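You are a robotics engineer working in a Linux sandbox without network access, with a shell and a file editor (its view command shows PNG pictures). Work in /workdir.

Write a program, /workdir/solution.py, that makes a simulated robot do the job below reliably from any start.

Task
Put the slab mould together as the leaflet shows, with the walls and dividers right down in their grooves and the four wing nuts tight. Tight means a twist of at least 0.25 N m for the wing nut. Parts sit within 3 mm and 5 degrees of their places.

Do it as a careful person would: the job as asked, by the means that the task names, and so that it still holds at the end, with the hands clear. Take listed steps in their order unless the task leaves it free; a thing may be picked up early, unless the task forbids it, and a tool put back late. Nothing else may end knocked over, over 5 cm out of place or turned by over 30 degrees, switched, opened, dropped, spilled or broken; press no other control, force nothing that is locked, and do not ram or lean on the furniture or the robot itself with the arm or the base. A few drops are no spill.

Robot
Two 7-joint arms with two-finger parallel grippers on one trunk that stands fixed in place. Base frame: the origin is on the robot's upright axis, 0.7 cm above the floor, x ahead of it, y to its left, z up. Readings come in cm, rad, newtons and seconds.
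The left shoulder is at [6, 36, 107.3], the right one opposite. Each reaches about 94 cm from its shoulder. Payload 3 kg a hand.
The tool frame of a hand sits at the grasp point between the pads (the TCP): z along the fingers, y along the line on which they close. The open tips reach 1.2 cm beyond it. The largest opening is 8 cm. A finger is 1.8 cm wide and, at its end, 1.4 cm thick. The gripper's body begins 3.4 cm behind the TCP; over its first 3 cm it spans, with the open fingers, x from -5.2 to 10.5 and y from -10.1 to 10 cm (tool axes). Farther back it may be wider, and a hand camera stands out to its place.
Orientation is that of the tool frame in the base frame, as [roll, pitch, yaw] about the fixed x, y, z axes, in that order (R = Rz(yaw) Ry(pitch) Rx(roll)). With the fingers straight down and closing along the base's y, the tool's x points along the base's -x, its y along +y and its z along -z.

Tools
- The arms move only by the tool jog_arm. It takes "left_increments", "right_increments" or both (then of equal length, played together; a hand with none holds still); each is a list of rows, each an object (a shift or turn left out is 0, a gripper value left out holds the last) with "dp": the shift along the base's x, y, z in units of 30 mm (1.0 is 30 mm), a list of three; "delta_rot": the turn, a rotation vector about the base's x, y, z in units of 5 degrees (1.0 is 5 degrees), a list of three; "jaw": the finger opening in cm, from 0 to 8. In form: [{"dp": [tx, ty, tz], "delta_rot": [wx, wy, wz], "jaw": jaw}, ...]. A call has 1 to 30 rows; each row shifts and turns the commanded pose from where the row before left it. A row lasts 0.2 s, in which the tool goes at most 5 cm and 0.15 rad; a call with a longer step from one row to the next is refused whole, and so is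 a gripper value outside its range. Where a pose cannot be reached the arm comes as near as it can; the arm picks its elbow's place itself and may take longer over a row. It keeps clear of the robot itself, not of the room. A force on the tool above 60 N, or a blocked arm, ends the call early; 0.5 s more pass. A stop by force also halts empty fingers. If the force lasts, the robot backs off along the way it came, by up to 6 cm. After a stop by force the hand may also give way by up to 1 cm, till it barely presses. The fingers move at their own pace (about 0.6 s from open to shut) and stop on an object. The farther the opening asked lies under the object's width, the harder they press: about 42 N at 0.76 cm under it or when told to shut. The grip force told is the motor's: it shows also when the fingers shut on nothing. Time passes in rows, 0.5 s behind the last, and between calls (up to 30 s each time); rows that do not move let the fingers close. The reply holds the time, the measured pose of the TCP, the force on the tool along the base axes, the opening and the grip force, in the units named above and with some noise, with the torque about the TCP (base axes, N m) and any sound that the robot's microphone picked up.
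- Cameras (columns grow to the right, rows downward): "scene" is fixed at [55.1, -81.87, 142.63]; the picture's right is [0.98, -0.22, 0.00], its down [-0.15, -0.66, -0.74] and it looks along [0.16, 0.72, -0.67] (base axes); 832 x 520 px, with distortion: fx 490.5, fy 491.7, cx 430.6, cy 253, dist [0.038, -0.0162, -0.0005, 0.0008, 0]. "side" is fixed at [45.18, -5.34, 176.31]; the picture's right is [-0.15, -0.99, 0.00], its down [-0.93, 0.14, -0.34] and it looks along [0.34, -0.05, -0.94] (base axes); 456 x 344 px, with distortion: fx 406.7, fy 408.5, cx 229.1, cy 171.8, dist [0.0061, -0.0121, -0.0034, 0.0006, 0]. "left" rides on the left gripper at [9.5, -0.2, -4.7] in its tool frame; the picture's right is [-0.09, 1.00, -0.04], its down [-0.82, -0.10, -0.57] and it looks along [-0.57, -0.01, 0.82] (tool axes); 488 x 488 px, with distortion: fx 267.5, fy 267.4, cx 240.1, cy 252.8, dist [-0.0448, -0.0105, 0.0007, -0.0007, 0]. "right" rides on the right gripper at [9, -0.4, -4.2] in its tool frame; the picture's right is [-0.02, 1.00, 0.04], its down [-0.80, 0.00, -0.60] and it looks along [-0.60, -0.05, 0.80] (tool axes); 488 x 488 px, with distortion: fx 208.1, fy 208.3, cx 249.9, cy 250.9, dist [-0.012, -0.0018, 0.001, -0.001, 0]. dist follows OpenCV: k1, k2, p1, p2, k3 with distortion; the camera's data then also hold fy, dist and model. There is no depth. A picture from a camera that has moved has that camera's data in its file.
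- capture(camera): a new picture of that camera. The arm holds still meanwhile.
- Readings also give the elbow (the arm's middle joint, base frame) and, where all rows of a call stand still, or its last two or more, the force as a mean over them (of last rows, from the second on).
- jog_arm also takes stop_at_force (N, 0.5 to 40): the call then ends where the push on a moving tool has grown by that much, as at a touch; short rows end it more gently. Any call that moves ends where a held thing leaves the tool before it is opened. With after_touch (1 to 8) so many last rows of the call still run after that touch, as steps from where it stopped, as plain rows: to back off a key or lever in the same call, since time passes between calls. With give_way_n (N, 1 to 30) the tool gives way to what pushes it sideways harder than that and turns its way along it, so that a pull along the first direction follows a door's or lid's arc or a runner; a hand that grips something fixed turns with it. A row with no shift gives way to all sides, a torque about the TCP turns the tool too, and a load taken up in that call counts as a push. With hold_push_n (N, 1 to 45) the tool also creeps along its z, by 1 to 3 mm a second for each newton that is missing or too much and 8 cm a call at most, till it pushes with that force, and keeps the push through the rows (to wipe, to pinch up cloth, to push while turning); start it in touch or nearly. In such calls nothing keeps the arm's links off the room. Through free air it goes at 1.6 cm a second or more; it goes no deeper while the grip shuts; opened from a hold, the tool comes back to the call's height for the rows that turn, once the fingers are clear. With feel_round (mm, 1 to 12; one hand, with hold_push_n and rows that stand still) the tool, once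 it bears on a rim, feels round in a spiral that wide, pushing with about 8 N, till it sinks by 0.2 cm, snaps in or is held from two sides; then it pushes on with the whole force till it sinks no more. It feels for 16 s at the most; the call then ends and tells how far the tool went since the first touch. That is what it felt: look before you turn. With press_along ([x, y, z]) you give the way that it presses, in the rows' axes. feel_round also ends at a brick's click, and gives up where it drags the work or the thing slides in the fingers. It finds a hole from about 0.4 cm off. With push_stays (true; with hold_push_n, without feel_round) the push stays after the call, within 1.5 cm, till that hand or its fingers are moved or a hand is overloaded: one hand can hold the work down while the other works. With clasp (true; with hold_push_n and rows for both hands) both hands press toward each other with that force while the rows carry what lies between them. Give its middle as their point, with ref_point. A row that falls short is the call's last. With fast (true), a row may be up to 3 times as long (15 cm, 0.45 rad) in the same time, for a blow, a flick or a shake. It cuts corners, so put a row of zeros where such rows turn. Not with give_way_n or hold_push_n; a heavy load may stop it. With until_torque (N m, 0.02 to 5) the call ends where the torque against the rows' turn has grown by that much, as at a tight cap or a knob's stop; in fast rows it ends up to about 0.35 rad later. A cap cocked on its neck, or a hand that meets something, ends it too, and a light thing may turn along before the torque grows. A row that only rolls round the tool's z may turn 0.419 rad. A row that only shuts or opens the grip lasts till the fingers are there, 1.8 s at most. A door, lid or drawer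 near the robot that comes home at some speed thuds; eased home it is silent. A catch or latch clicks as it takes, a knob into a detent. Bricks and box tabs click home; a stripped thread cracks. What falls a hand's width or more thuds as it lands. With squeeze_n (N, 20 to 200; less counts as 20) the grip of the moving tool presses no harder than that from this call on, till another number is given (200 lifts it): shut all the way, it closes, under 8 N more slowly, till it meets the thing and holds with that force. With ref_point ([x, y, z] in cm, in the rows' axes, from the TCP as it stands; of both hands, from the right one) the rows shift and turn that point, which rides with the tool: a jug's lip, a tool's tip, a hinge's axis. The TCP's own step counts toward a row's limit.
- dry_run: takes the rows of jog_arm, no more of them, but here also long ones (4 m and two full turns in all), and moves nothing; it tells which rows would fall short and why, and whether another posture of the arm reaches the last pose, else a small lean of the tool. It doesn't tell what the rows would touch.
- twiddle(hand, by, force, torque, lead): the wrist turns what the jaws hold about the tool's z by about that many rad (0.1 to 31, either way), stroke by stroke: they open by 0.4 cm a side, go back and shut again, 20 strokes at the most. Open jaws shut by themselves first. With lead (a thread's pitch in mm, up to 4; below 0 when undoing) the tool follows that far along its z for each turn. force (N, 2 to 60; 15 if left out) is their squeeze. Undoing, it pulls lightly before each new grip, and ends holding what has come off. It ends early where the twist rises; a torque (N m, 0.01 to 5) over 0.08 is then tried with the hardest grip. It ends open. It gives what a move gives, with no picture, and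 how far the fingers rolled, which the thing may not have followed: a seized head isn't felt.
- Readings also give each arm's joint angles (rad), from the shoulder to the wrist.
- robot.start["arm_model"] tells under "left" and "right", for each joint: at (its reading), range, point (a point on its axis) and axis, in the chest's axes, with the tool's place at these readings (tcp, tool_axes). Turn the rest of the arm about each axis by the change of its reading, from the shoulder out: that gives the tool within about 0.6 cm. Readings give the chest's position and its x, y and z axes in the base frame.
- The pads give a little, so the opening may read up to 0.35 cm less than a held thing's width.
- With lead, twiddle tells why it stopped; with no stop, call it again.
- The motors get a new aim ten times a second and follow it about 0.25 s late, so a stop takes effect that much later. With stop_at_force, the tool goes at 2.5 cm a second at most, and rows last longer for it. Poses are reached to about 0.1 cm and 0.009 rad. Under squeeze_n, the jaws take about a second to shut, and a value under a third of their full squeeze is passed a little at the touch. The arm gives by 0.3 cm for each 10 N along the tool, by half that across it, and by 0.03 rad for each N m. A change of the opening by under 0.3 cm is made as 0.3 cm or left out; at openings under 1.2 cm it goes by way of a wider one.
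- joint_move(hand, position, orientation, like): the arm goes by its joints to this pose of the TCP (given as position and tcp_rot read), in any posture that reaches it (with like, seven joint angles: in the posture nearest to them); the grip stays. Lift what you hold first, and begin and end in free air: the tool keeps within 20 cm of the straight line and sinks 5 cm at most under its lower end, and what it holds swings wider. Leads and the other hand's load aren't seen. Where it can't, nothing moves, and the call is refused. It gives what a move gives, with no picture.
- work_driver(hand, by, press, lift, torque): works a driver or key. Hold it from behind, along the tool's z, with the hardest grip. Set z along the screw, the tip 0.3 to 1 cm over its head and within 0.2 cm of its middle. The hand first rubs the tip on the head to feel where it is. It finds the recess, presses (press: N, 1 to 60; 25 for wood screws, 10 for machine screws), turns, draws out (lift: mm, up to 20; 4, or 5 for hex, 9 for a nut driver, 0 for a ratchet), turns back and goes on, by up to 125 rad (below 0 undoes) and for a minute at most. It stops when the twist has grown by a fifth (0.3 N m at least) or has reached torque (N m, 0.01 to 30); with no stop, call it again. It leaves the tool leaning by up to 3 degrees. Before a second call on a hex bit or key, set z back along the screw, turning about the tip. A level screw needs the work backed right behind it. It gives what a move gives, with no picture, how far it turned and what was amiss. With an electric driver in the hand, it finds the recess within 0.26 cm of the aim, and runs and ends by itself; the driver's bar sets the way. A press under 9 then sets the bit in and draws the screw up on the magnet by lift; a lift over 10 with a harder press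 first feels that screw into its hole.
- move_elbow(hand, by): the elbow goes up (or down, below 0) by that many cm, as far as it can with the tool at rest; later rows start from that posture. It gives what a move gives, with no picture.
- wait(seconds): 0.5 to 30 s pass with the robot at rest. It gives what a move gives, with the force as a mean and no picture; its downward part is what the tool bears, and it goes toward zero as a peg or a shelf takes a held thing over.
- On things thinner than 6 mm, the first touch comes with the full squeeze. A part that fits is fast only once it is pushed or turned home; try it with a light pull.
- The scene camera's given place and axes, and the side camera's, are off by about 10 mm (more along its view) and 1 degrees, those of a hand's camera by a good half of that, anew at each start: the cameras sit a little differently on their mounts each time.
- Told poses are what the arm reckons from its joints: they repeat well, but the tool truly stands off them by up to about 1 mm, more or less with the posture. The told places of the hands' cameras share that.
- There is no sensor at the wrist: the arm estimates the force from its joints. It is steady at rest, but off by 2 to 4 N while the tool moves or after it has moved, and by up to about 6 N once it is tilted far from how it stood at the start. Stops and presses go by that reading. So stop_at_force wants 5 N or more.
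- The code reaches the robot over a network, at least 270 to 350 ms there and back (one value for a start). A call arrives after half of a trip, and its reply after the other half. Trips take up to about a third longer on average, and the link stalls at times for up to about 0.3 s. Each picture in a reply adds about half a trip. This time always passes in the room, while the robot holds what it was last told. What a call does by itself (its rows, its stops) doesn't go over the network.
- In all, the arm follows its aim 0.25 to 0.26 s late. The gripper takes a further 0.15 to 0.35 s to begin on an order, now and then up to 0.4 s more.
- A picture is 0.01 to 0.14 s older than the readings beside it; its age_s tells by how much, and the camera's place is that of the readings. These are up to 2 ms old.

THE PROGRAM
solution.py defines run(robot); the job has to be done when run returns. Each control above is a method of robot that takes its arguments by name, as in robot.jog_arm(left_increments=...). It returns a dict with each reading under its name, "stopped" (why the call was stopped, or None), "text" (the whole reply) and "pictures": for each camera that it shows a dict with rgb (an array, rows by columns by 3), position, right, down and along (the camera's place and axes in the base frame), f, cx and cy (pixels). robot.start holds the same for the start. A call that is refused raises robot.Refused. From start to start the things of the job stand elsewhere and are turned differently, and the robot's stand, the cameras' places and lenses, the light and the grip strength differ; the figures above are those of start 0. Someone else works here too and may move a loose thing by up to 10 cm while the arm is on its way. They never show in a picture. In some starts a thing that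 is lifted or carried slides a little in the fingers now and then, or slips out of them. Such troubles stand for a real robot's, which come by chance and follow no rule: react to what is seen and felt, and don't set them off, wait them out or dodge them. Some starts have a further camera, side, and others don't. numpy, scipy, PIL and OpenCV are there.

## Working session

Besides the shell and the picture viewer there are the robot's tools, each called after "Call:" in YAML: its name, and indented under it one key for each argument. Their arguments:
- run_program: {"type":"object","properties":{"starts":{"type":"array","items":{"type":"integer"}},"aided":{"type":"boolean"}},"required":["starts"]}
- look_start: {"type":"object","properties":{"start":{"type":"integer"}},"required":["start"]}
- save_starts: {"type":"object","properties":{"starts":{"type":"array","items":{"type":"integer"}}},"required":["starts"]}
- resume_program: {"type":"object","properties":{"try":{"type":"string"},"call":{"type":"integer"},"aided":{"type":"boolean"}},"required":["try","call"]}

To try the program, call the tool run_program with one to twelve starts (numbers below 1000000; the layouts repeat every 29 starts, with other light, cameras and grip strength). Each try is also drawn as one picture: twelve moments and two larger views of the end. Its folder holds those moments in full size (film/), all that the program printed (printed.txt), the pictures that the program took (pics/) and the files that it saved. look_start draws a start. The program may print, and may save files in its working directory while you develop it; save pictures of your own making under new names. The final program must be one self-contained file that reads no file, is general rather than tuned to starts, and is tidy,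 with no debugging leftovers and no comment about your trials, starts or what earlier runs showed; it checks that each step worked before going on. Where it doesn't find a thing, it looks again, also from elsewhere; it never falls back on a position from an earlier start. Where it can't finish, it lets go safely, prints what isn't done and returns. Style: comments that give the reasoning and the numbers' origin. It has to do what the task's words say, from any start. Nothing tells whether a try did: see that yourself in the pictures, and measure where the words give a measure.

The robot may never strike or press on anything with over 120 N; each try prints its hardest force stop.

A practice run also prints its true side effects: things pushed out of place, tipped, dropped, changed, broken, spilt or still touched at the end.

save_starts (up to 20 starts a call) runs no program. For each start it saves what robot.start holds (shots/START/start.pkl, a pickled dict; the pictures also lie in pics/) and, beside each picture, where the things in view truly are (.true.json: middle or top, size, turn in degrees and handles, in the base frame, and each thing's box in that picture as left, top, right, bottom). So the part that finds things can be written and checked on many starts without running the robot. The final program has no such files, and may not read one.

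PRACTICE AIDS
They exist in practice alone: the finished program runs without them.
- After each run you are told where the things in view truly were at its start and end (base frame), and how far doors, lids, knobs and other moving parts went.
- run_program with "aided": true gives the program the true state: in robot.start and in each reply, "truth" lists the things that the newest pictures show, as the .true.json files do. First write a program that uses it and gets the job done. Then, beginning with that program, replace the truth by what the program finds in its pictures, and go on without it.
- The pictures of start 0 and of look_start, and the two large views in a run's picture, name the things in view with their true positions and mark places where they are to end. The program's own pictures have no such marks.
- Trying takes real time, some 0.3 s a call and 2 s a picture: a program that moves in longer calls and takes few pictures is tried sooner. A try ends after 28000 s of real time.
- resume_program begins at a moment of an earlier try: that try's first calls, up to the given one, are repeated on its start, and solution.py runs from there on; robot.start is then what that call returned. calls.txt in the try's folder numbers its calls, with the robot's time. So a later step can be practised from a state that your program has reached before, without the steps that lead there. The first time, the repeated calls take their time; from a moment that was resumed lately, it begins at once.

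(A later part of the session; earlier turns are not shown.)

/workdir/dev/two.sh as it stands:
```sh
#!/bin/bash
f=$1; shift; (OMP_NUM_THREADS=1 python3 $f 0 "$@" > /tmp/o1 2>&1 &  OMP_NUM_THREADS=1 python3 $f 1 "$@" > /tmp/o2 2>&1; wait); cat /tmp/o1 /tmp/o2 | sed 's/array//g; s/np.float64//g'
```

```bash
cd /workdir && cat src/b1_*.py; cat dev/ed.py dev/cp.py dev/x8.py dev/main.py dev/scenes.py
```

```text
# --------------------------------------------------------------------------
# Shapes of the kit and of the gripper
# --------------------------------------------------------------------------

class Shape:
    """A union of convex solids, with sample points along its outer edges."""

    def __init__(self, solids, scale=1.0, spacing=0.5, above=-np.inf):
        self.solids = [np.unique(np.array(corners, float), axis=0) for corners in solids]
        hulls = [np.unique(ConvexHull(corners).equations.round(6), axis=0) for corners in self.solids]
        self.planes = np.concatenate(hulls)
        self.firsts = np.cumsum([0] + [len(planes) for planes in hulls[:-1]])
        points, normals = [], []
        for corners, planes in zip(self.solids, hulls):
            touching = abs(corners @ planes[:, :3].T + planes[:, 3]) < 1e-3
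            for pair in itertools.combinations(range(len(planes)), 2):
                ends = corners[touching[:, pair].all(1)]
                if len(ends) == 2:
                    count = int(np.linalg.norm(ends[1] - ends[0]) / spacing) + 1
                    points += list(ends[0] + np.outer((np.arange(count) + 0.5) / count, ends[1] - ends[0]))
                    normals += [planes[pair, :3]] * count
        points, normals = np.array(points), np.array(normals)
        # Where another solid continues one of the two faces there is no edge.
        free = np.all([self.outside(points + np.array(mix) @ normals) > 0
                       for mix in ((0.02, 0.02), (0.02, -0.01), (-0.01, 0.02))], axis=0)
        free &= points[:, 2] > above
        self.points, self.normals = points[free], normals[free]
        self.tangents = unit(np.cross(self.normals[:, 0], self.normals[:, 1]))
        # A blunt edge shows only where it is part of the outline.
        self.sharp = (self.normals[:, 0] * self.normals[:, 1]).sum(1) < 0.3
        self.scale = 1.0
        self.resize(scale)

    def resize(self, factor):
        self.scale *= factor
        self.points = self.points * factor
        self.planes[:, 3] *= factor
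        self.solids = [corners * factor for corners in self.solids]
        self.corners = np.concatenate(self.solids)
        self.low, self.high = self.corners.min(0), self.corners.max(0)
        self.size = self.high - self.low

    def outside(self, points):
        """How far points lie outside (a lower bound; below 0 inside)."""
        heights = points @ self.planes[:, :3].T + self.planes[:, 3]
        return np.maximum.reduceat(heights, self.firsts, axis=1).min(1)

    def hides(self, eye, points, margin):
        """Which lines of sight from the eye to the points pass through the shape."""
        rays = (points - eye).T + 1e-9
        a, b = (self.low - margin - eye)[:, None] / rays, (self.high + margin - eye)[:, None] / rays
        hidden = np.minimum(a, b).max(0, initial=0) < np.maximum(a, b).min(0, initial=1)
        if hidden.any():   # only lines through the bounding box need the full test
            rate = rays.T[hidden] @ self.planes[:, :3].T + 1e-12
            crossing = (margin - self.planes[:, :3] @ eye - self.planes[:, 3]) / rate
            enters = np.maximum.reduceat(np.where(rate < 0, crossing, 0), self.firsts, axis=1).clip(0, None)
            leaves = np.minimum.reduceat(np.where(rate > 0, crossing, 1), self.firsts, axis=1).clip(None, 1)
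            hidden[hidden] = (enters < leaves).any(1)
        return hidden


class Body:
    """A shape of some kind at a pose."""

    def __init__(self, kind, shape, at):
        self.kind, self.shape, self.pose = kind, shape, at

    def at(self, other_pose):
        return Body(self.kind, self.shape, other_pose)

    @property
    def centre(self):
        return self.pose[:3, 3]

    @property
    def points(self):
        return apply(self.pose, self.shape.points)

    @property
    def corners(self):
        return apply(self.pose, self.shape.corners)

    def outside(self, points):
        return self.shape.outside(apply(inverse(self.pose), points))

    def hides(self, eye, points, margin):
        back = inverse(self.pose)
        return self.shape.hides(apply(back, eye), apply(back, points), margin)

    def gap(self, others, enough=1.0):
        """The smallest distance to other bodies, counted up to `enough`."""
        least = enough
        for other in others:
            for a, b in ((self, other), (other, self)):
                points = apply(inverse(a.pose) @ b.pose, b.shape.points)
                near = ((points > a.shape.low - enough) & (points < a.shape.high + enough)).all(1)
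                if near.any():
                    least = min(least, a.shape.outside(points[near]).min())
        return least


def box(*spans):
    """Corners of a box; each span is (low, high), or a length about zero."""
    return list(itertools.product(*[s if np.ndim(s) else (-s / 2, s / 2) for s in spans]))


def rod(x, y, diameter, heights, sides=12):
    return [(x + diameter / 2 * np.cos(a), y + diameter / 2 * np.sin(a), z)
            for a in np.arange(sides) * 2 * np.pi / sides for z in heights]


def combed(size, at, width, y=None, z=None):
    """The three blocks that two cuts of this width at x = -at and +at leave."""
    spans = ((-size[0] / 2, -at - width / 2), 2 * at - width, (at + width / 2, size[0] / 2))
    return [box(span, y or size[1], z or size[2]) for span in spans]


# The kit's proportions, for a base 29.6 long. Kits differ in size by some
# percent, all parts alike, so the scale is measured on the base. The base's
# origin is the middle of its white floor, a part's origin is its own middle.
SIZES = {"base": (29.6, 23.2, 2.25), "long wall": (26.9, 1.2, 5.6), "short wall": (16.2, 1.2, 5.6),
         "white divider": (22.2, 0.4, 4.9), "blue divider": (15.16, 0.4, 4.9),
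         "clamp bar": (23.4, 2.2, 1.3), "wing nut": (3.6, 1.5, 2.1)}
FLOOR = box(21.04, 15.06, (0, 0)) + box(21.1, 15.12, (-0.6, -0.03))
GROOVE_DEPTH = 0.6
STUDS = [(x, y) for x in (-11.25, 11.25) for y in (-10.25, 10.25)]
STUD_TOP = 7.25
FEET = np.array([(x, y, -2.25) for x in (-13.0, 13.0) for y in (-9.75, 9.75)])
WING = ((0.55, -0.85), (1.8, -0.15), (1.8, 0.65), (1.45, 1.05), (1.0, 1.05), (0.55, -0.15))
SOLIDS = {
    "floor": [FLOOR],
    "base": [box(29.5, 23.1, (-2.25, -GROOVE_DEPTH)), FLOOR]
    + [box(29.5, (8.92 * s, 11.55 * s), (-GROOVE_DEPTH, -0.04)) for s in (-1, 1)]
    + [box((13.54 * s, 14.75 * s), 17.84, (-GROOVE_DEPTH, -0.04)) for s in (-1, 1)]
    + [rod(x, y, 0.6, (0, STUD_TOP), 8) for x, y in STUDS],
    # A wall's grooves are on its +y face.
    "long wall": [box(26.9, (-0.6, 0.1), 5.6)] + combed(SIZES["long wall"], 11.25, 1.35, y=(0.1, 0.6)),
    "short wall": [box(16.2, (-0.6, 0.1), 5.6)] + combed(SIZES["short wall"], 2.617, 0.52, y=(0.1, 0.6)),
    # White dividers are slotted from above, blue ones from below.
    "white divider": [box(22.2, 0.4, (-2.45, 0))] + combed(SIZES["white divider"], 3.617, 0.5, z=(0, 2.45)),
    "blue divider": [box(15.16, 0.4, (0, 2.45))] + combed(SIZES["blue divider"], 2.617, 0.5, z=(-2.45, 0)),
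    "clamp bar": [box(*SIZES["clamp bar"])],
    "wing nut": [rod(0, 0, 1.5, (-1.05, -0.15))]
    + [[(s * x, y, z) for x, z in WING for y in (-0.2, 0.2)] for s in (-1, 1)],
}
STUD_TIP = Shape([rod(0, 0, 0.6, (-0.9, -0.15), 16) + rod(0, 0, 0.42, (0,), 16)], spacing=0.06)

# The boards on which the parts are laid out, both 32 long: the width, the thickness of
# what stands in the rack, and the places of the rack's pairs of blocks.
BOARDS = ((21, 1.2, [*itertools.product((-8, -3), (-8.5, 8.5)), *itertools.product((2.5, 7.5), (0.5, 11.5))]),
          (26, 0.4, [*itertools.product((-10, -5.8), (-8, 8)), *itertools.product((-1.6, 2.6), (-5.5, 5.5))]))
BOARD, RACK = 0.78, 2.2   # their heights


def board_solids(width, thickness, places, slack=0.0):
    """A board with its rack; with slack, what rests on it or in the rack is clear of it."""
    spans = [(s * (thickness / 2 + 0.1 + slack / 2), s * (thickness / 2 + 0.7)) for s in (-1, 1)]
    return [box(width, 32, (-slack, BOARD - slack))] + [
        box(np.add(x, span), (y - 0.8, y + 0.8), (BOARD - slack, RACK - slack / 2)) for x, y in places for span in spans]


@functools.lru_cache(maxsize=None)
def finger_shape(opening):
    """Both fingers in the tool frame: pads 1.8 x 1.4, thickening toward the body."""
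    inner = opening / 2
    return Shape([[(x, s * (inner + y), z) for x in (-wide, wide) for y, z in outline] for s in (-1, 1)
                  for wide, outline in ((0.9, ((0, 1.2), (1.4, 1.2), (1.45, -0.6), (0, -0.6))),
                                        (1.05, ((0, -0.6), (1.5, -0.6), (2.6, -2.3), (2.6, -3.4), (0, -3.4))))],
                 spacing=0.3)


PALM = Shape([box(4.2, 20.4, (-10, -3.4)), box((-5.2, -2), 3.2, (-8.4, -4.4))])
WRIST = Shape([box((2, 11), 3.2, (-9, -4.6)), rod(0, 0, 11, (-28, -10), 8)], spacing=1.0)


def gripper(tool, opening):
    """Fingers, palm, and the wrist with its camera, as bodies."""
    return [Body("hand", shape, tool) for shape in (finger_shape(round(opening, 1)), PALM, WRIST)]
def sub(f,a,b):
    import glob
    f=glob.glob('/workdir/src/'+f+'*')[0] if '/' not in f else f
    s=open(f).read(); assert s.count(a)==1,(f,s.count(a),a); open(f,'w').write(s.replace(a,b))
def cut(f,a,b,new):
    """replace from a up to (not including) b"""
    import glob
    f=glob.glob('/workdir/src/'+f+'*')[0] if '/' not in f else f
    s=open(f).read(); assert s.count(a)==1,(f,s.count(a),a); i=s.index(a); j=s.index(b,i+1) if b else len(s); open(f,'w').write(s[:i]+new+s[j:])
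"""J=at_checkpoint(run,call): the program's state offline"""
exec(open('/workdir/dev/off.py').read())
import zlib,pickle as _pickle
w=open('/workdir/dev/wrap.py').read(); exec(w[w.index('def enc'):w.index('def checkpoint')]); exec(w[w.index('def restore'):])
checkpoint=lambda *a:0
def at_checkpoint(run,call=None):
    N=pickle.load(open('/workdir/runs/'+run+'/shots.pkl','rb'))[1]
    r=FRobot(int(run.split('start')[1])); r.start={}; r.Refused=KeyError
    return restore(r,N['cp'][call if call is not None else max(N['cp'])])
def draw(J,extra=(),k=7,c=None):
    im=np.full((560,760,3),255,'uint8'); c=J.mould.centre[:2] if c is None else c
    px=lambda P:np.int32((c-np.asarray(P)[...,:2])[...,::-1]*k+(380,280))
    for b in J.things()+list(extra):
        for so in b.shape.solids: cv2.polylines(im,[cv2.convexHull(px(apply(b.pose,so)))],1,(255,0,0) if b in extra else (0,0,0))
    return im
# practice only: let go of some slabs on the way
MAX_TROUBLES=14
_carry=Handler.carry; _DR={}
def _c(J,arm,goal):
    kind=arm.load.kind
    if 'rnd' not in _DR: _DR['rnd']=np.random.default_rng(int(J.bench.height*1000))
    rnd=_DR['rnd']
    if kind!='wing nut' and kind not in _DR and not lies_flat(arm.bodies(arm.pose)[-1]) and rnd.random()<.35:
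        path=J.way(arm,arm.pose,goal@inverse(arm.load.pose),None,True)
        if path:
            _DR[kind]=1; arm.aim=arm.pose; d=rnd.uniform(.5,9)
            k=next((i for i,p in enumerate(path) if np.linalg.norm((p-path[0])[:2,3])>d),len(path)-1)
            rows=arm.rows(path[:30]); rows[max(2,k-1)]['jaw']=arm.opening+1.2
            log('INJECT',kind,k,round(d,1)); arm.send(rows); arm.aim=arm.pose; arm.grip(0); J.check_load(arm)
    _carry(J,arm,goal)
Handler.carry=_c
MAX_TROUBLES=8
def run(robot):
    robot=Counting(robot)
    try:
        J=restore(robot,BLOB) if 'BLOB' in globals() else Job(robot)
        if 'BLOB' in globals(): CALLS[0]=CALL0
        if 'experiment' in globals(): experiment(J)
        else:
            try: J.assemble(); log('DONE')
            except (Trouble,KeyError): log(_tb.format_exc())
            J.stand_back()
    except Exception: log(_tb.format_exc())
    dump(J)
# recorded surveys of all layouts; scene(run) gives a Job without a robot
import sys,zlib; _a=sys.argv; sys.argv=['x']
exec(open('/workdir/dev/fit.py').read()); sys.argv=_a
cal=pickle.load(open('/workdir/dev/cal.pkl','rb')); _log=log
RUNS=sorted(['010_start%d'%s for s in {k[0] for k in cal}]+[os.path.basename(r) for r in glob.glob('/workdir/runs/020_*')]+['014_start%d'%s for s in (2,8,9,11,15)],key=lambda r:int(r.split('start')[1])%29)
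RUNS=[r for r in RUNS if r!='020_start48']+['022_start77']
num=lambda r:int(r.split('start')[1])
def views_of(run):
    s=num(run)
    if run.startswith('010'):
        V,arms=load_views(f'/workdir/runs/{run}'); V=[v for v in V if v]
        for h in arms: arms[h].mount,T,sc,arms[h].white=cal[s,h]
        return [v for v in V if v.tag!='survey'],[v for v in V if v.tag=='survey'],T,sc
    V,arms,N,_=load_run(run); st=dec(pickle.loads(zlib.decompress(N['cp'][sorted(N['cp'])[3 if run=='014_start11' else 1]])))
    V=[v for v in V if (182.4 if run=='014_start11' else 0)<v.pic['t']<=st['_readings']['t']]; n=next(i for i,v in enumerate(V) if v.arm.name=='right')+6
    while V[n-1].arm.name=='left' or np.linalg.norm(V[n-1].project(st['mould'].centre)-(244,180))>110: n-=1
    return V[:n],V[n:],st['mould'].pose,st['shapes']['base'].scale
def scene(run,fresh=False,find=True):
    global log
    V,vs,T,sc=views_of(run); J=Job(FRobot(num(run))); f=f'/workdir/dev/scene{run}.pkl'
    if fresh or not os.path.exists(f):
        J.shapes={k:Shape(SOLIDS[k],sc,.25 if k=='wing nut' else .5) for k in SIZES}; J.mould=Body('base',J.shapes['base'],T)
        J.bench=Bench(V+vs,J.mould); J.fixtures=J.bench.fixtures; J.room=J.bench.room; J.boards=J.bench.boards(vs,J.mould)
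        if not find: return J,V,vs
        l,log=log,lambda *a:0; J.update(vs); log=l
        pickle.dump(enc({k:v for k,v in J.__dict__.items() if k not in ('robot','arms')}),open(f,'wb'))
    J.__dict__.update(dec(pickle.load(open(f,'rb'))))
    return J,V,vs
```

```bash
cd /workdir && cat dev/nutpicks.py; OMP_NUM_THREADS=1 python3 dev/nutpicks.py 2>&1 | cut -c1-200 | awk 'NR<=5'; grep -h -A4 "pick .* wing nut" runs/0{24,28,31}_*/log.txt | grep "  left" | sed 's/np.float64//g' | awk '{print $5,$7,$9}' | sort -n | awk '$1<1.2 || ($1>1.4 && $1<2.9)' | tr '\n' ';'
```

```text
import sys,pickle,glob,re,numpy as np
np.set_printoptions(suppress=True,precision=1,linewidth=200)
for r in sorted(glob.glob('/workdir/runs/'+sys.argv[1])):
    C=pickle.load(open(r+'/shots.pkl','rb'))[1]['calls']
    L=[re.sub(' +',' ',l).strip() for l in open(r+'/log.txt')]
    for i,l in enumerate(L):
        if ' pick ' in l and 'wing nut' in l and 'aside' in L[i-1]:
            t=float(l.split()[0]); z=float(re.search(r'([\d.]+) ?\] y',l)[1])
            rest=L[i+1:next((j for j in range(i+1,len(L)) if 'CHECKPOINT' in L[j]),len(L))]
            c=next((c for c in C if c[1]>t and c[4].get('stop_at_force')),None)
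            g=next((x for x in rest if ' grip ' in x),''); tr=next((x.split('TROUBLE ')[1][4:22] for x in rest if 'TROUBLE' in x),'')
            fit=[x for x in L[:i] if 'nut fit' in x][-1]; up=re.findall(r'-?[\d.]+',fit)[-3:]
            if len(sys.argv)>2 or tr: print(r.split('start')[-1],t,l.split('nut ')[1].replace('tilt','t').replace('open ','o').replace('cost ','c'),'up',*up,'|',' '.join(g.split()[3:9]),tr,'%.2f'%(c[6][2,3]-z) if 'met' in tr else '')
Traceback (most recent call last):
  File "/workdir/dev/nutpicks.py", line 3, in <module>
    for r in sorted(glob.glob('/workdir/runs/'+sys.argv[1])):
                                               ~~~~~~~~^^^
IndexError: list index out of range
0.00 3.95 -0.34;0.78 2.94 -0.01;0.80 2.60 0.22;0.85 2.76 -0.07;0.85 3.94 -0.24;0.88 2.77 -0.15;0.93 3.91 -0.19;0.96 2.62 -0.21;0.97 4.05 -0.04;0.99 3.93 -0.22;1.03 2.60 -0.16;1.03 2.60 -0.27;1.06 2.59 -0.13;1.09 3.47 0.14;1.10 2.95 -0.28;1.41 1.52 -0.01;1.41 1.52 0.02;1.41 1.52 0.03;1.43 2.98 -0.07;1.48 2.94 -0.24;1.48 2.95 -0.07;1.59 2.88 -0.19;1.67 3.46 0.20;1.68 2.60 -0.18;1.70 2.60 -0.25;1.72 2.96 -0.05;1.76 2.58 -0.10;1.76 2.74 -0.02;1.76 2.98 -0.08;1.76 2.98 0.11;1.77 2.98 -0.06;1.77 2.98 -0.09;1.77 2.98 -0.15;1.77 3.47 0.11;1.85 2.60 -0.25;1.87 2.92 -0.18;1.95 2.97 -0.29;2.14 3.29 -0.08;2.48 3.37 -0.02;2.48 3.37 -0.06;2.48 3.37 -0.18;2.48 3.37 0.00;2.48 3.37 0.04;2.48 3.37 0.07;2.48 3.37 0.10;2.48 3.37 0.10;2.48 3.37 0.11;2.48 3.37 0.13;2.52 3.03 0.76;2.52 3.37 -0.38;2.60 3.20 0.13;2.69 2.99 -0.23;2.79 2.98 -0.06;2.86 2.74 -0.01;
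```

```bash
cd /workdir && cat src/c_*.py
```

```text
# --------------------------------------------------------------------------
# Arms
# --------------------------------------------------------------------------

STRIDE = 2.4        # cm a row: slow enough that an unforeseen knock stays under 120 N
LINK_RADIUS = 7.0
ELBOW_RADIUS = 11.0   # the joint's housing stands this far out from its told place


class Arm:
    """One arm: what it can reach, and moves between absolute poses.

    jog_arm takes steps from the last commanded pose, so that pose (`aim`) is
    tracked here and tied to the measured one again whenever a call ends early.
    """

    def __init__(self, robot, name, readings):
        self.robot, self.name, self.readings = robot, name, readings
        self.side = 1 if name == "left" else -1
        self.model = model = {key: np.array(value, float) for key, value in robot.start["arm_model"][name].items()}
        self.chest, joints = np.array(robot.start["chest position"], float), model["point"]
        self.shoulder = self.chest + joints[0]
        self.upper = np.linalg.norm(joints[3] - joints[0])
        self.fore = np.linalg.norm(joints[4] - joints[3])
        self.offset = 8.8    # wrist centre to the roll axis (arm_model)
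        self.length = 20.7   # from there along the roll axis to the TCP
        self.roll_range = np.sort(self.side * np.degrees(model["range"][6]))
        self.aim = self.pose
        self.camera = View(robot.start["pictures"][name], self, [])
        self.camera.told = inverse(self.pose) @ self.camera.told
        self.mount = np.zeros(6)       # true camera pose relative to the told one
        self.white = np.full(3, 0.6)   # how the camera shows white
        self.load = None               # the held body, posed in the tool frame
        self.other = None

    def read(self, what):
        return np.array(self.readings[f"{self.name}_{what}"], float)

    @property
    def pose(self):
        return pose(self.read("position"), Rotation.from_euler("xyz", self.read("tcp_rot")).as_matrix())

    @property
    def opening(self):
        return float(self.read("gripper_width"))

    def chain(self, joints):
        """The tool's pose, and each joint's place and axis, at these joint angles (rad)."""
        frame, places, axes = pose(self.chest), [], []
        for point, axis, angle in zip(self.model["point"], unit(self.model["axis"]), joints - self.model["at"]):
            places.append(apply(frame, point))
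            axes.append(frame[:3, :3] @ axis)
            spin = turn(np.degrees(angle) * axis)
            frame = frame @ pose(point - spin @ point, spin)
        return frame @ pose(self.model["tcp"], self.model["tool_axes"].T), np.array(places), np.array(axes)

    def track(self, joints, tool, twist=None):
        """The joint angles for a nearby pose, found as jog_arm does: by the least joint
        motion. `twist` fixes the third joint, the one that swings the elbow sideways."""
        joints, free = joints.copy(), np.ones(7)
        if twist is not None:
            joints[2], free[2] = twist, 0
        for _ in range(2 if twist is None else 4):
            here, places, axes = self.chain(joints)
            rates = np.c_[np.cross(axes, here[:3, 3] - places) / 100, axes].T * free   # m and rad
            error = np.r_[(tool - here)[:3, 3] / 100, np.radians(rotvec_of(tool[:3, :3] @ here[:3, :3].T))]
            joints += rates.T @ np.linalg.solve(rates @ rates.T + 1e-4 * np.eye(6), error)
        return joints

    def twisted(self, way):
        """Postures with the tool where it is and the elbow ever farther to one side.
        In steps of 0.3 rad the tool strays by under 0.7 while the joints go over."""
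        postures = [self.read("joint angles")]
        tool = self.chain(postures[0])[0]
        while way * postures[-1][2] < 0.5:
            postures.append(self.track(postures[-1], tool, postures[-1][2] + 0.3 * way))
            if abs(postures[-1] - postures[-2]).max() > 0.6 or np.any(np.prod(self.model["range"].T - postures[-1], axis=0) > -0.3):
                return postures[1:-1]
        return postures[1:]

    def untwisted(self):
        """The posture that has the tool where it is and the elbow on top, as at the start."""
        joints = self.model["at"]
        for tool in self.route(self.chain(joints)[0], self.pose):
            joints = self.track(joints, tool, 0)
        return joints

    def adopt(self, postures):
        place = {"position": self.read("position").tolist(), "orientation": self.read("tcp_rot").tolist()}
        for joints in postures:
            _q=self.read('joint angles') #D
            self.readings.update(self.robot.joint_move(hand=self.name, like=joints.tolist(), **place))
            if abs(self.read('joint angles')-joints).max()>.25 or self.readings['stopped']: log('  ADOPT',_q,joints,self.read('joint angles'),self.readings['stopped']) #D
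            self.aim = self.pose

    def posture(self, tool):
        """Spare reach, wrist bend, roll, wrist centre and forearm for a pose, elbow up."""
        axis = tool[:3, 2]
        flange = tool[:3, 3] - self.length * axis
        forearm = unit(flange - self.shoulder)
        for _ in range(4):
            outward = unit(forearm - (forearm @ axis) * axis)
            wrist = flange - self.offset * outward
            span = np.linalg.norm(wrist - self.shoulder)
            along = (wrist - self.shoulder) / span
            cosine = min(1.0, (span ** 2 + self.fore ** 2 - self.upper ** 2) / (2 * span * self.fore))
            forearm = cosine * along - np.sqrt(1 - cosine ** 2) * unit(Z - along[2] * along)
        bend = np.degrees(np.arctan2(forearm @ outward, forearm @ axis))
        roll = np.degrees(np.arctan2(np.cross(outward, tool[:3, 0]) @ axis, -outward @ tool[:3, 0]))
        return self.upper + self.fore - span, bend, wrapped(roll, self.roll_range.mean()), wrist, forearm

    def reaches(self, tool, spare, least_bend=15):
        """Clear of the stretched or folded elbow, the roll stops, and of a wrist that is
        straight or, beyond that, bent upward."""
        left_over, bend, roll, _, forearm = self.posture(tool)
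        upward = unit(np.cross(forearm, tool[:3, 2])) @ unit(np.cross(forearm, Z))
        return (spare < left_over < 42 and least_bend < bend < 150 and upward < 0.2
                and self.roll_range[0] + 8 < roll < self.roll_range[1] - 8)

    def bodies(self, tool, opening=None):
        """The hand and what it holds, at this pose."""
        held = [self.load.at(tool @ self.load.pose)] if self.load else []
        return gripper(tool, self.opening if opening is None else opening) + held

    def balls(self, tool):
        """Centres of balls of LINK_RADIUS that cover the wrist and the forearm."""
        wrist, forearm = self.posture(tool)[3:]
        return np.vstack([apply(tool, np.outer((-17, -24), Z)), wrist - np.outer(range(0, 40, 8), forearm)])

    def room(self, tool, other_tool):
        """Distance to the other arm, counted up to 6."""
        mine, its = self.balls(tool), self.other.balls(other_tool)
        least = np.linalg.norm(mine[:, None] - its, axis=2).min() - 2 * LINK_RADIUS
        if np.linalg.norm(tool[:3, 3] - other_tool[:3, 3]) < 36:
            hand, other_hand = self.bodies(tool), self.other.bodies(other_tool)
            least = min(least, *(b.gap(other_hand, 6.0) for b in hand),
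                        *(b.outside(its).min() - LINK_RADIUS for b in hand),
                        *(b.outside(mine).min() - LINK_RADIUS for b in other_hand))
        return min(least, 6.0)

    def route(self, start, goal):
        """Poses along a straight line, rolling the way that avoids the roll stop."""
        ends = []
        for tool in (start, goal):
            tilt = swing(-Z, tool[:3, 2])
            yaw = heading(-(turn(-tilt) @ tool[:3, 0]))
            roll, wrist = self.posture(tool)[2:4]
            ends.append(np.r_[tool[:3, 3], tilt, wrapped(yaw, roll + heading(wrist - self.shoulder))])
        change = ends[1] - ends[0]
        count = int(max(np.linalg.norm(change[:3]) / STRIDE, (np.linalg.norm(change[3:6]) + abs(change[6])) / 8.0)) + 1
        states = [ends[0] + change * k / count for k in range(1, count + 1)]
        return [pose(s[:3], turn(s[3:6]) @ hand_pose(s[:3], s[6])[:3, :3]) for s in states]

    def line(self, goal, step):
        """Poses from the aim straight to a nearby goal, `step` cm a row."""
        distance, angle = apart(self.aim, goal)
        count = int(max(distance / step, angle / 6.0)) + 1
        return [between(self.aim, goal, k / count) for k in range(1, count + 1)]

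    def rows(self, path):
        # The robot rounds each step to 0.01 cm; rounding the poses instead keeps that from adding up.
        return [{"dp": ((b[:3, 3].round(2) - a[:3, 3].round(2)) / 3.0).tolist(),
                 "delta_rot": (rotvec_of(b[:3, :3] @ a[:3, :3].T) / 5.0).tolist()}
                for a, b in zip([self.aim] + path, path)]

    def send(self, rows, **options):
        reply = self.robot.jog_arm(**{self.name + "_increments": rows}, **options)
        self.readings.update(reply)
        return reply["stopped"]

    def stopped_on(self, path):
        """After a stop the command lies on the path, as far along as the tool got."""
        here = self.pose
        steps = [between(a, b, share) for a, b in zip([self.aim] + path, path) for share in np.linspace(0, 1, 11)]
        nearest = min(steps, key=lambda p: np.dot(apart(p, here), (1.0, 0.2)))
        distance, angle = apart(nearest, here)
        self.aim = nearest if distance < 0.25 and angle < 2.0 else here

    def follow(self, path, jaw=None, **options):
        """Play a list of poses; returns why the move stopped early, or None."""
        for first in range(0, len(path), 30):
            piece = path[first:first + 30]
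            rows = self.rows(piece)
            if jaw is not None:
                rows[0]["jaw"] = float(jaw)
            stopped = self.send(rows, **options)
            if stopped:
                self.stopped_on(piece)
                return stopped
            self.aim = piece[-1]
        return None

    def slide(self, goal, step=1.5, **options):
        return self.follow(self.line(goal, step), **options)

    def settle(self, goal, within=0.07):
        """Go to a nearby pose in free air as exactly as the arm can."""
        for _ in range(2):
            self.aim = self.pose
            if np.any(np.greater(apart(self.aim, goal), (within, 5 * within))) and self.slide(goal, 0.7):
                raise Trouble(f"the {self.name} hand was stopped")
        self.aim = self.pose

    def lower(self, depth, step=0.4, force=6.0, up=Z):
        """Go straight down till something is touched; returns how much of the way is left."""
        goal = shifted(self.aim, -depth * up)
        self.slide(goal, step, stop_at_force=force)
        return self.pose[2, 3] - goal[2, 3]

    def wiggle(self, start, frame, width, drop, **options):
        """Sink from a pose while sweeping across a frame's y axis, more slowly along its x
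        axis and a little about the upright. The fits have about 0.1 of play, which is no
        more than the arm's own error; this way an edge finds its groove and stays in it."""
        phases = np.linspace(0, 2 * np.pi, 29)
        path = [pose(start[:3, 3] + frame[:3, :3] @ (0.8 * width * np.sin(t), width * np.sin(3.5 * t), -drop * t / phases[-1]),
                     turn(2.5 * width * np.sin(2 * t) * Z) @ start[:3, :3]) for t in phases]
        return self.follow([start] + path, **options)

    def spin(self, angle, step=23.0, **options):
        """Turn about the upright; clockwise, which tightens, for an angle above 0.
        A row that only rolls may turn 24 degrees."""
        count = int(abs(angle) / step) + 1
        return self.follow([pose(self.aim[:3, 3], turn(-angle * k / count * Z) @ self.aim[:3, :3])
                            for k in range(1, count + 1)], **options)

    def lift(self, height):
        return self.slide(shifted(self.aim, height * Z), 1.0)

    def grip(self, opening, **options):
        self.send([{"jaw": float(opening)}], **options)

    def look(self):
        hands = gripper(self.pose, self.opening)[:2] + gripper(self.other.pose, self.other.opening)
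        if self.load and self.load.kind == "wing nut":
            hands.append(self.bodies(self.pose)[-1])
        return View(self.robot.capture(camera=self.name)["pictures"][self.name], self, hands)

    def imagine(self, tool, other_tool):
        """The view, without its picture, that the camera would have at this pose."""
        view = copy.copy(self.camera)
        view.told, view.hands = tool @ self.camera.told, gripper(tool, 8)[:2] + gripper(other_tool, 2)
        return view

    def watching(self, target, yaw, dip, distance):
        """The pose that looks at a target along `yaw`, `dip` below level. The part of
        the picture that the fingers leave free lies about 24 degrees off the tool's axis."""
        tool = hand_pose((0, 0, 0), yaw, 90 - dip - 24)
        return shifted(tool, target - distance * (turn(yaw * Z) @ turn(dip * Y))[:, 0] - apply(tool, self.camera.told[:3, 3]))
```

```bash
cd /workdir && for r in '024_*' '028_*' '031_*'; do python3 dev/nutpicks.py "$r" all; done | sed 's/np.float64//g' | grep -v "up -\?0\.0\?0\? -\?0\.0\?0\? 1" | sed 's/\[[^]]*\] y[a-z]* *[-0-9.]*//; s/ \+/ /g' | awk '{for(i=1;i<=NF;i++) if($i=="grip"){g=$(i+1)}; if(g<2.95) print g, $0}' | sort -n | cut -c1-150 | head -70
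```

```text
0.00 91 1475.8 t10 off [-0.43 1.39 0.9 ] o5.35 c18.71 up -0.29 0.96 0. | grip 0.00 span 3.95 dz -0.34 fingers missed the 
0.78 166 1789.8 t0 off [-0.03 1.53 -0.41] o4.34 c7.86 up -0.02 0.91 -0.42 | grip 0.78 span 2.94 dz -0.01 
0.80 183 1919.0 t15 off [0.24 0.88 0.3 ] o4.00 c4.81 up 0.26 0.97 0. | grip 0.80 span 2.60 dz 0.22 
0.85 91 1230.0 t10 off [-0.01 1.44 0.9 ] o5.34 c18.51 up -0.01 1. 0. | grip 0.85 span 3.94 dz -0.24 wing nut slipped o 
0.85 94 180.1 t0 off [-0.46 1.27 0.3 ] o4.16 c7.91 up -0.34 0.94 0. | grip 0.85 span 2.76 dz -0.07 
0.88 181 190.2 t0 off [-0.46 1.28 0.3 ] o4.17 c7.96 up -0.34 0.94 0. | grip 0.88 span 2.77 dz -0.15 
0.93 100 1775.6 t10 off [0.01 1.44 0.9 ] o5.31 c18.36 up 0.01 1. 0. | grip 0.93 span 3.91 dz -0.19 left hand did not 
0.93 107 1469.5 t10 off [0.16 0.81 0.3 ] o4.90 c3.73 up 0.19 0.98 0. | fingers met someth 0.81
0.93 107 1504.0 t10 off [0.18 0.81 0.3 ] o4.90 c6.73 up 0.22 0.98 0. | fingers met someth 0.83
0.96 151 2391.2 t0 off [-0.35 1.44 0.3 ] o4.02 c7.71 up -0.24 0.97 0. | grip 0.96 span 2.62 dz -0.21 
0.97 87 1248.2 t10 off [0.38 1.39 0.3 ] o4.45 c23.10 up 0.26 0.96 0. | grip 0.97 span 4.05 dz -0.04 
0.99 96 1170.3 t10 off [0.03 1.44 0.9 ] o5.33 c18.82 up 0.02 1. 0. | grip 0.99 span 3.93 dz -0.22 
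0.99 96 1387.4 t0 off [0.34 0.79 0.3 ] o4.00 c6.61 up -0.35 0.93 0. | fingers met someth 0.52
0.99 96 1430.4 t10 off [-0.27 0.7 0.3 ] o4.00 c3.81 up -0.36 0.93 0. | fingers met someth 0.60
0.99 96 1471.2 t0 off [-0.22 0.58 0.3 ] o4.00 c4.81 up -0.35 0.94 0. | fingers met someth 0.58
0.99 96 1512.7 t10 off [-0.27 0.71 0.3 ] o4.00 c6.81 up -0.36 0.93 0. | fingers met someth 0.59
0.99 96 1558.4 t0 off [-0.22 0.59 0.3 ] o4.00 c7.81 up -0.35 0.94 0. | fingers met someth 0.58
0.99 96 1600.7 t0 off [-0.22 0.57 0.3 ] o4.00 c7.81 up -0.36 0.93 -0. | fingers met someth 0.59
1.03 178 2205.8 t0 off [-0.41 1.43 0.3 ] o4.00 c7.71 up -0.28 0.96 0. | grip 1.03 span 2.60 dz -0.27 
1.03 96 1642.0 t0 off [-0.49 1.33 0.3 ] o4.00 c7.81 up -0.34 0.94 0. | grip 1.03 span 2.60 dz -0.16 
1.06 168 1802.6 t0 off [0.36 1.45 0.3 ] o3.99 c7.86 up 0.24 0.97 0. | grip 1.06 span 2.59 dz -0.13 
1.06 168 1865.6 t15 off [-0.29 0.5 0.3 ] o4.55 c4.86 up -0.5 0.87 0. | fingers met someth 1.19
1.06 168 1899.0 t15 off [-0.29 0.5 0.3 ] o4.54 c8.86 up -0.5 0.86 0. | fingers met someth 1.17
1.06 168 1934.6 t0 off [-0.19 0.33 0.3 ] o4.56 c6.26 up -0.5 0.87 0. | fingers met someth 1.19
1.09 161 1761.3 t21 off [0.2 0.92 0.3 ] o3.87 c15.77 up 0.21 0.98 0. | grip 1.09 span 3.47 dz 0.14 fingers missed the 
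1.10 114 1556.2 t0 off [0.16 0.69 0.3 ] o4.35 c6.21 up 0.22 0.98 0. | grip 1.10 span 2.95 dz -0.28 
1.36 151 2700.2 t30 off [0.31 0.88 0.3 ] o3.02 c12.47 up 0.33 0.94 0. | grip 1.36 span 2.62 dz -0.11 wing nut slipped o 
1.36 166 1637.3 t0 off [-0.02 0.82 -0.08] o4.29 c6.66 up -0.02 0.91 -0.42 | grip 1.36 span 2.89 dz -0.08 left hand did not 
1.43 151 3076.1 t0 off [ 0.01 0.83 -0.09] o4.38 c1.71 up 0.01 0.91 -0.42 | grip 1.43 span 2.98 dz -0.07 
1.48 166 1945.4 t0 off [ 0.32 1.24 -0.3 ] o4.34 c7.71 up 0.23 0.88 -0.42 | grip 1.48 span 2.94 dz -0.24 
1.48 168 1974.4 t0 off [-0.2 0.35 0.3 ] o4.35 c6.26 up -0.49 0.87 0. | grip 1.48 span 2.95 dz -0.07 
1.59 114 1348.8 t10 off [-0.17 0.83 0.3 ] o4.28 c6.01 up -0.2 0.98 0. | grip 1.59 span 2.88 dz -0.19 
1.67 161 1867.9 t30 off [-0.22 0.96 0.3 ] o4.86 c11.10 up -0.22 0.97 0. | grip 1.67 span 3.46 dz 0.20 fingers missed the 
1.68 183 2175.5 t0 off [0.16 0.69 0.3 ] o4.00 c1.76 up 0.22 0.98 0. | grip 1.68 span 2.60 dz -0.18 
1.70 178 1777.7 t0 off [0.01 0.69 0.3 ] o4.00 c1.71 up 0.02 1. 0. | grip 1.70 span 2.60 dz -0.25 
1.72 183 2578.9 t0 off [ 0.07 0.74 -0.05] o4.36 c1.86 up 0.08 0.9 -0.42 | grip 1.72 span 2.96 dz -0.05 
1.72 183 2636.2 t26 off [ 0.1 0.98 -0.16] o4.87 c14.06 up 0.09 0.9 -0.42 | fingers met someth 1.05
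1.76 161 1808.5 t0 off [ 0.02 0.81 -0.08] o4.38 c1.76 up 0.02 0.91 -0.42 | grip 1.76 span 2.98 dz 0.11 
1.76 161 2174.7 t0 off [-0.03 0.8 -0.07] o4.38 c1.71 up -0.03 0.91 -0.42 | grip 1.76 span 2.98 dz -0.08 
1.76 166 1848.8 t0 off [0.16 0.69 0.3 ] o3.98 c2.01 up 0.22 0.97 0. | grip 1.76 span 2.58 dz -0.10 
1.76 166 1906.0 t31 off [ 0.19 0.84 -0.1 ] o3.71 c26.98 up 0.2 0.88 -0.42 | fingers met someth 0.31
1.76 171 1457.7 t0 off [-0.15 0.64 0.3 ] o4.14 c1.86 up -0.23 0.97 0. | grip 1.76 span 2.74 dz -0.02 
1.77 151 2479.1 t0 off [ 0. 0.84 -0.09] o4.38 c1.76 up 0. 0.91 -0.42 | grip 1.77 span 2.98 dz -0.06 
1.77 151 2867.7 t0 off [-0.01 0.82 -0.08] o4.38 c1.76 up -0.01 0.91 -0.42 | grip 1.77 span 2.98 dz -0.09 
1.77 151 2927.7 t26 off [-0.02 1.07 -0.2 ] o4.87 c22.07 up -0.02 0.91 -0.42 | grip 1.77 span 3.47 dz 0.11 fingers missed the 
1.77 151 3506.9 t0 off [-0.03 0.8 -0.07] o4.38 c1.71 up -0.03 0.91 -0.42 | grip 1.77 span 2.98 dz -0.15 
1.77 151 3562.3 t48 off [-0.03 1.03 -0.18] o4.87 c25.09 up -0.02 0.91 -0.42 | fingers met someth 0.48
1.77 151 3704.8 t48 off [ 0.02 1.04 -0.19] o4.87 c29.04 up 0.01 0.91 -0.42 | fingers met someth 0.45
1.85 183 1808.6 t0 off [0.37 0.85 0.3 ] o4.00 c6.51 up -0.29 0.96 -0. | grip 1.85 span 2.60 dz -0.25 
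1.87 107 1908.0 t10 off [0.26 0.7 0.3 ] o4.32 c5.96 up 0.35 0.94 0. | grip 1.87 span 2.92 dz -0.18 
1.95 161 1662.5 t0 off [-0.15 0.68 0.3 ] o4.37 c6.21 up -0.22 0.98 0. | grip 1.95 span 2.97 dz -0.29 
1.95 161 1716.1 t15 off [0.2 0.87 0.3 ] o3.70 c14.33 up 0.22 0.98 0. | fingers met someth 0.56
2.14 87 1553.3 t15 off [0.28 0.51 0.3 ] o4.69 c4.71 up 0.48 0.88 0. | grip 2.14 span 3.29 dz -0.08 wing nut slipped o 
2.48 159 1835.9 t10 off [0.27 0.65 0.3 ] o3.97 c6.78 up 1835.9 -1.00 | grip 2.48 span 3.37 dz 0.10 fingers missed the 
2.48 159 1882.4 t10 off [0.27 0.65 0.3 ] o3.97 c10.78 up 1882.4 -1.00 | grip 2.48 span 3.37 dz 0.13 fingers missed the 
2.48 159 1932.7 t10 off [0.27 0.65 0.3 ] o3.97 c14.83 up 1932.7 -1.00 | grip 2.48 span 3.37 dz 0.07 fingers missed the 
2.48 159 1983.2 t10 off [0.27 0.65 0.3 ] o3.97 c18.83 up 1983.2 -1.00 | grip 2.48 span 3.37 dz 0.10 fingers missed the 
2.48 159 2030.3 t10 off [0.27 0.65 0.3 ] o3.97 c22.83 up 2030.3 -1.00 | grip 2.48 span 3.37 dz 0.11 fingers missed the 
2.48 159 2076.6 t10 off [0.27 0.65 0.3 ] o3.97 c26.78 up 2076.6 -1.00 | grip 2.48 span 3.37 dz 0.04 fingers missed the 
2.48 159 2124.9 t10 off [0.27 0.65 0.3 ] o3.97 c30.73 up 2124.9 -1.00 | grip 2.48 span 3.37 dz 0.00 fingers missed the 
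2.48 159 2175.0 t10 off [0.27 0.65 0.3 ] o3.97 c34.73 up 2175.0 -1.00 | grip 2.48 span 3.37 dz -0.02 fingers missed the 
2.48 159 2221.9 t10 off [0.27 0.65 0.3 ] o3.97 c38.73 up 2221.9 -1.00 | grip 2.48 span 3.37 dz -0.06 fingers missed the 
2.48 159 2271.4 t10 off [0.27 0.65 0.3 ] o3.97 c42.73 up 2271.4 -1.00 | grip 2.48 span 3.37 dz -0.18 fingers missed the 
2.52 159 2321.0 t10 off [0.27 0.65 0.3 ] o3.97 c46.73 up 2321.0 -1.00 | grip 2.52 span 3.37 dz -0.38 fingers missed the 
2.52 171 2356.0 t0 off [0.52 0.51 0.3 ] o4.43 c14.01 up -0.06 0.9 -0.42 | grip 2.52 span 3.03 dz 0.76 
2.60 171 2064.6 t30 off [-0.26 0.35 0.3 ] o4.60 c9.46 up -0.59 0.81 0. | grip 2.60 span 3.20 dz 0.13 fingers missed the 
2.60 171 2217.4 t0 off [0.52 0.51 0.3 ] o4.43 c10.01 up 0.71 0.7 0. | fingers met someth 0.27
2.69 161 1598.8 t30 off [0.02 0.97 0.3 ] o3.23 c20.50 up 0.02 1. 0. | grip 2.69 span 2.99 dz -0.23 
2.79 151 2541.4 t0 off [-0.02 0.82 -0.08] o4.38 c1.86 up -0.02 0.91 -0.42 | grip 2.79 span 2.98 dz -0.06 
2.86 171 1518.7 t0 off [0.16 0.64 0.3 ] o4.14 c1.91 up 0.24 0.97 0. | grip 2.86 span 2.74 dz -0.01 
```

```bash
cd /workdir && sed -n '/^def leverage/,$p' src/b2_view.py; sed -n '/^def enc/,/^def checkpoint/p' dev/wrap.py; cat dev/smoke.py; grep -n "def load_run" -A14 dev/off.py dev/fit.py | cut -c1-220
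```

```text
def leverage(frame, points, gradients):
    """Pixels that edge points move per cm and per degree of a frame's own motion."""
    pulls = gradients @ frame[:3, :3]
    return np.hstack([pulls, np.radians(np.cross(apply(inverse(frame), points), pulls))])


def hunt(body, views, others, spread):
    """Coarse search: try random steps of the given spread, keep what lies best on edges."""
    spread, random = np.array(spread, float), np.random.default_rng(0)
    for share in (1.0, 0.3):
        levers, profiles, reach = [], [], 40
        for view in views:
            points, pixels, across, gradients = view.edges(body, others)
            if len(points):
                levers.append(leverage(body.pose, points, gradients))
                profiles.append(edginess(view.contrast(pixels, across, reach)))
        if not levers:
            return
        levers, profiles = np.concatenate(levers), np.concatenate(profiles)
        steps = np.zeros((1, 6))
        for width, blur in ((1.0, 3.0), (0.4, 2.0), (0.15, 1.0), (0.06, 0.5)):
            smooth = ndimage.gaussian_filter1d(profiles, blur, axis=1)
            smooth[:, [0, -1]] = 0
            # Changing only some axes at a time keeps what is already right.
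            jumps = random.normal(size=(1200, 6)) * spread * share * width * (random.random((1200, 6)) < 0.6)
            steps = np.vstack([steps, steps[random.integers(len(steps), size=1200)] + jumps])
            columns = np.rint(2 * (steps @ levers.T + reach)).astype(int).clip(0, 4 * reach)
            merit = smooth[np.arange(len(levers)), columns].mean(1)
            steps = steps[np.argsort(-merit)[:20]]
        body.pose = nudged(body.pose, steps[0])


def refine(spreads, views, others, mount=None, trim=None, reaches=(4, 3, 2, 2), dark=0.02):
    """Least-squares fit of edges. `spreads` gives each free body the doubt about its
    pose (6 numbers, a 7th for its scale); `mount` and `trim` free the cameras too."""
    spreads = dict(spreads)
    bodies = list(spreads)
    if mount is not None:
        spreads.update({view.arm: mount for view in views})
    if trim is not None:
        spreads.update({view: trim for view in views})
    ends = np.cumsum([len(spread) for spread in spreads.values()])
    columns = {key: slice(end - len(spreads[key]), end) for key, end in zip(spreads, ends)}
    doubt = np.concatenate(list(spreads.values()))
    moved = np.zeros(len(doubt))
    for reach in reaches:
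        blocks = []
        for view, body in itertools.product(views, bodies):
            points, pixels, across, gradients = view.edges(body, list(others) + bodies)
            if len(points):
                rows = np.zeros((len(points), len(doubt)))
                growth = ((points - body.centre) * gradients).sum(1)
                rows[:, columns[body]] = np.c_[leverage(body.pose, points, gradients), growth][:, :len(spreads[body])]
                for key in (view, view.arm):
                    if key in columns:
                        rows[:, columns[key]] = -leverage(view.pose, points, gradients)
                blocks.append((rows * doubt, *view.offsets(pixels, across, reach, dark)))
        if not blocks:
            return
        rows, offsets, strength = map(np.concatenate, zip(*blocks))
        step = np.zeros(len(doubt))
        for _ in range(6):
            # Neighbouring points share their errors, so each counts as good to 1 px only.
            weight = strength / (1 + ((offsets - rows @ step) / (reach / 5)) ** 2)
            step = np.linalg.solve((rows.T * weight) @ rows + np.eye(len(doubt)), (rows.T * weight) @ offsets - moved)
        moved += step
        for key, span in columns.items():
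            change = (step * doubt)[span]
            if isinstance(key, Body):
                key.pose = nudged(key.pose, change)
                if len(change) > 6:
                    key.shape.resize(1 + change[6])
            elif isinstance(key, View):
                key.trim += change
            else:
                key.mount += change


def edge_share(body, views, others, known=()):
    """The share of the body's visible edges that the pictures confirm. Those that
    fall on the edges of a `known` body prove nothing and are left out."""
    found = []
    for view in views:
        _, pixels, across, _ = view.edges(body, others)
        for other in known if len(pixels) else ():
            _, its_pixels, its_across, _ = view.edges(other, others)
            ways = pixels[:, None] - its_pixels
            own = ~((np.linalg.norm(ways, axis=2) < 5) & (abs((ways * its_across).sum(2)) < 1.5)
                    & (abs(across @ its_across.T) > 0.97)).any(1)
            pixels, across = pixels[own], across[own]
        if len(pixels):
            offsets, strength = view.offsets(pixels, across, 3)
            found += list((abs(offsets) < 1.0) & (strength > 0.2))
    return sum(found) / (len(found) + 5)
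def enc(o):
    if isinstance(o,(Shape,Body,Bench,Grid)): return ('@',type(o).__name__,enc(o.__dict__))
    if isinstance(o,dict): return {k:enc(v) for k,v in o.items()}
    if isinstance(o,list): return [enc(v) for v in o]
    return o
def dec(o):
    if isinstance(o,tuple) and len(o)==3 and isinstance(o[0],str) and o[0]=='@':
        c={'Shape':Shape,'Body':Body,'Bench':Bench,'Grid':Grid}[o[1]]; x=c.__new__(c); x.__dict__=dec(o[2]); return x
    if isinstance(o,dict): return {k:dec(v) for k,v in o.items()}
    if isinstance(o,list): return [dec(v) for v in o]
    return o
def checkpoint(J,tag):
import sys,pickle,os; sys.path.insert(0,'/workdir'); os.chdir('/tmp'); import solution as S
class R:
    start=pickle.load(open('/workdir/shots/1/start.pkl','rb'))
    class Refused(Exception): pass
    def jog_arm(s,**k): raise SystemExit('smoke ok')
S.run(R()); print('SMOKE FAILED',S.LOG)
dev/fit.py:2:def load_run(run):
dev/fit.py-3-    V,arms=load_views('/workdir/runs/'+run); N=pickle.load(open('/workdir/runs/'+run+'/shots.pkl','rb'))[1]
dev/fit.py-4-    for h in arms: arms[h].mount,arms[h].white=N['arms'][h]
dev/fit.py-5-    import zlib
dev/fit.py-6-    st=dec(pickle.loads(zlib.decompress(N['cp'][max(N['cp'])])))
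dev/fit.py-7-    return V,arms,N,st
dev/fit.py-8-w=open('/workdir/dev/wrap.py').read(); exec(w[w.index('def enc'):w.index('def checkpoint')])
dev/fit.py-9-def fit_of(N,st,V,i):
dev/fit.py-10-    f=next(f for f in N['fits'] if i in [k[0] for k in f[0]])
dev/fit.py-11-    for k,t,td in f[0]: V[k].trim=t.copy(); V[k].told=td
dev/fit.py-12-    sh=st['shapes']
dev/fit.py-13-    solids=[apply(p,c) for k,p in f[4] for c in sh[k].solids]
dev/fit.py-14-    return Body(f[1],sh[f[1]],f[2]),Body('base',Shape(sh['base'].solids+solids),f[3]),[V[k[0]] for k in f[0]]
dev/fit.py-15-if sys.argv[0].endswith('fit.py'):
dev/fit.py-16-    V,arms,N,st=load_run(sys.argv[1]); ims=[]
```

```bash
cd /workdir && grep -h FELT runs/0{28,29,30,31}_*/log.txt | sed 's/  */ /g' | head -30; awk '$1>1780 && $1<2000' runs/031_start172/log.txt | sed 's/np.float64//g; s/  */ /g' | cut -c1-190 | head -40
```

```text
 770.7 FELT white divider [0.23 0.24]
 695.6 FELT long wall [-0.2 -0.23]
 791.3 FELT short wall [0.22 0.03]
1166.6 FELT short wall [-0.02 -0.27]
1416.8 FELT white divider [-0.14 -0.12]
1817.0 FELT clamp bar [-0.11 0.14]
 474.4 FELT long wall [-0. 0.1]
 695.4 FELT long wall [-0.12 -0.06]
1249.2 FELT white divider [0.03 0.01]
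1377.2 FELT white divider [0.13 0.12]
1763.4 FELT white divider [ 0.02 -0. ]
1788.0 mould [ 0.02 -0. 0. ] [0.73, 0.68] 0.76 tilt [-0.75 0.57] -0.30
1788.0 WALL [-0.02 0.01 -0.05] 0.95 3
1788.0 WALL [ 0.04 -0.11 -0.17] 0.00 3
1788.0 CHECKPOINT 677 ('long wall',) cpu 299
1803.0 mould [-0.02 0.01 -0.01] [0.71, 0.66] 0.75 tilt [-0.7 0.62] -0.31
1803.0 WALL [-0.03 0.02 -0.03] 0.95 3
1826.7 elbow left 2.77 0.55 2
1847.1 elbow left 2.06 0.37 1
1895.6 mould [0.13 0.03 0.21] [0.52, 0.46, 0.41] 0.63 tilt [-0.82 0.22] -0.10
1895.6 board [30.6 20.1] [0.34, 0.67, 0.25, 0.29] [81.98 20.99 74.18] -78.53
1895.6 board [29.6 24.4] [0.25, 0.31, 0.38, 0.64] [ 82.86 -40.64 73.95] -88.76
1895.6 slab fit [-0.05 -0.09 0.01] 0.68 0.65 [0.04 0.85 0.52] clamp bar
1895.6 update [('wing nu', 0.97), ('wing nu', 0.95), ('wing nu', 0.94), ('wing nu', 1.0), ('clamp b', 0.96)]
1895.6 fit long wall 0.63
1895.6 found long wall (array([ 69.78, -14.04, 78.29]), -162, array([-0.02, -0.06, 1. ]))
1895.6 plans [(0, (2.4))]
1934.2 elbow right 0.81 0.28 2
1940.1 slab fit [ 0.07 0.08 -0.13] 0.00 0.74 [-0.01 -0.05 1. ] long wall
1940.1 update [('wing nu', 0.5), ('wing nu', 0.51), ('wing nu', 0.33), ('wing nu', 0.29), ('clamp b', 9.0), ('long wa', 1.0)]
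1940.1 found wing nut None
1940.1 found wing nut None
1940.1 plans [(0, (2.4))]
1940.1 pick right long wall [ 69.7 -14.1 79.6] y18 tilt1 off [-0. 0. 1.46] open 2.78 cost 2.38
1947.3 there 1.00 opening 2.75
1952.0 left -0.06 grip 1.14 span 1.14 dz -0.02 [1.6 1.1 0.9]
1952.0 vantage [ 58.3 4.9 100.5] y-60 tilt30 0.05
1964.6 mould [0.13 0.4 0.16] [0.6, 0.56] 0.61 tilt [-0.64 0.12] 0.06
1964.6 in hand [-0.09 0.08 -0.06] [-0. -4.05 0.01] shares [0.13, 0.11] arms [ 0.12 -0.21 -0.16] views [289, 290]
1964.6 TROUBLE can't make out the long wall
1964.6 CHECKPOINT 738 ('long wall',) cpu 335
1978.5 TROUBLE the right hand did not arrive: None
1978.5 CHECKPOINT 741 ('long wall',) cpu 336
1983.7 STOP right stopped in row 2 (right hand): the force on the tool changed by as much as was asked; the commanded pose now lies on the row's lin [0.8 1.6 0.9] 
1983.7 set down [ 70. -14.1 82.6] y18 tilt2 left 2.01 [0.8 1.6 0.9]
```

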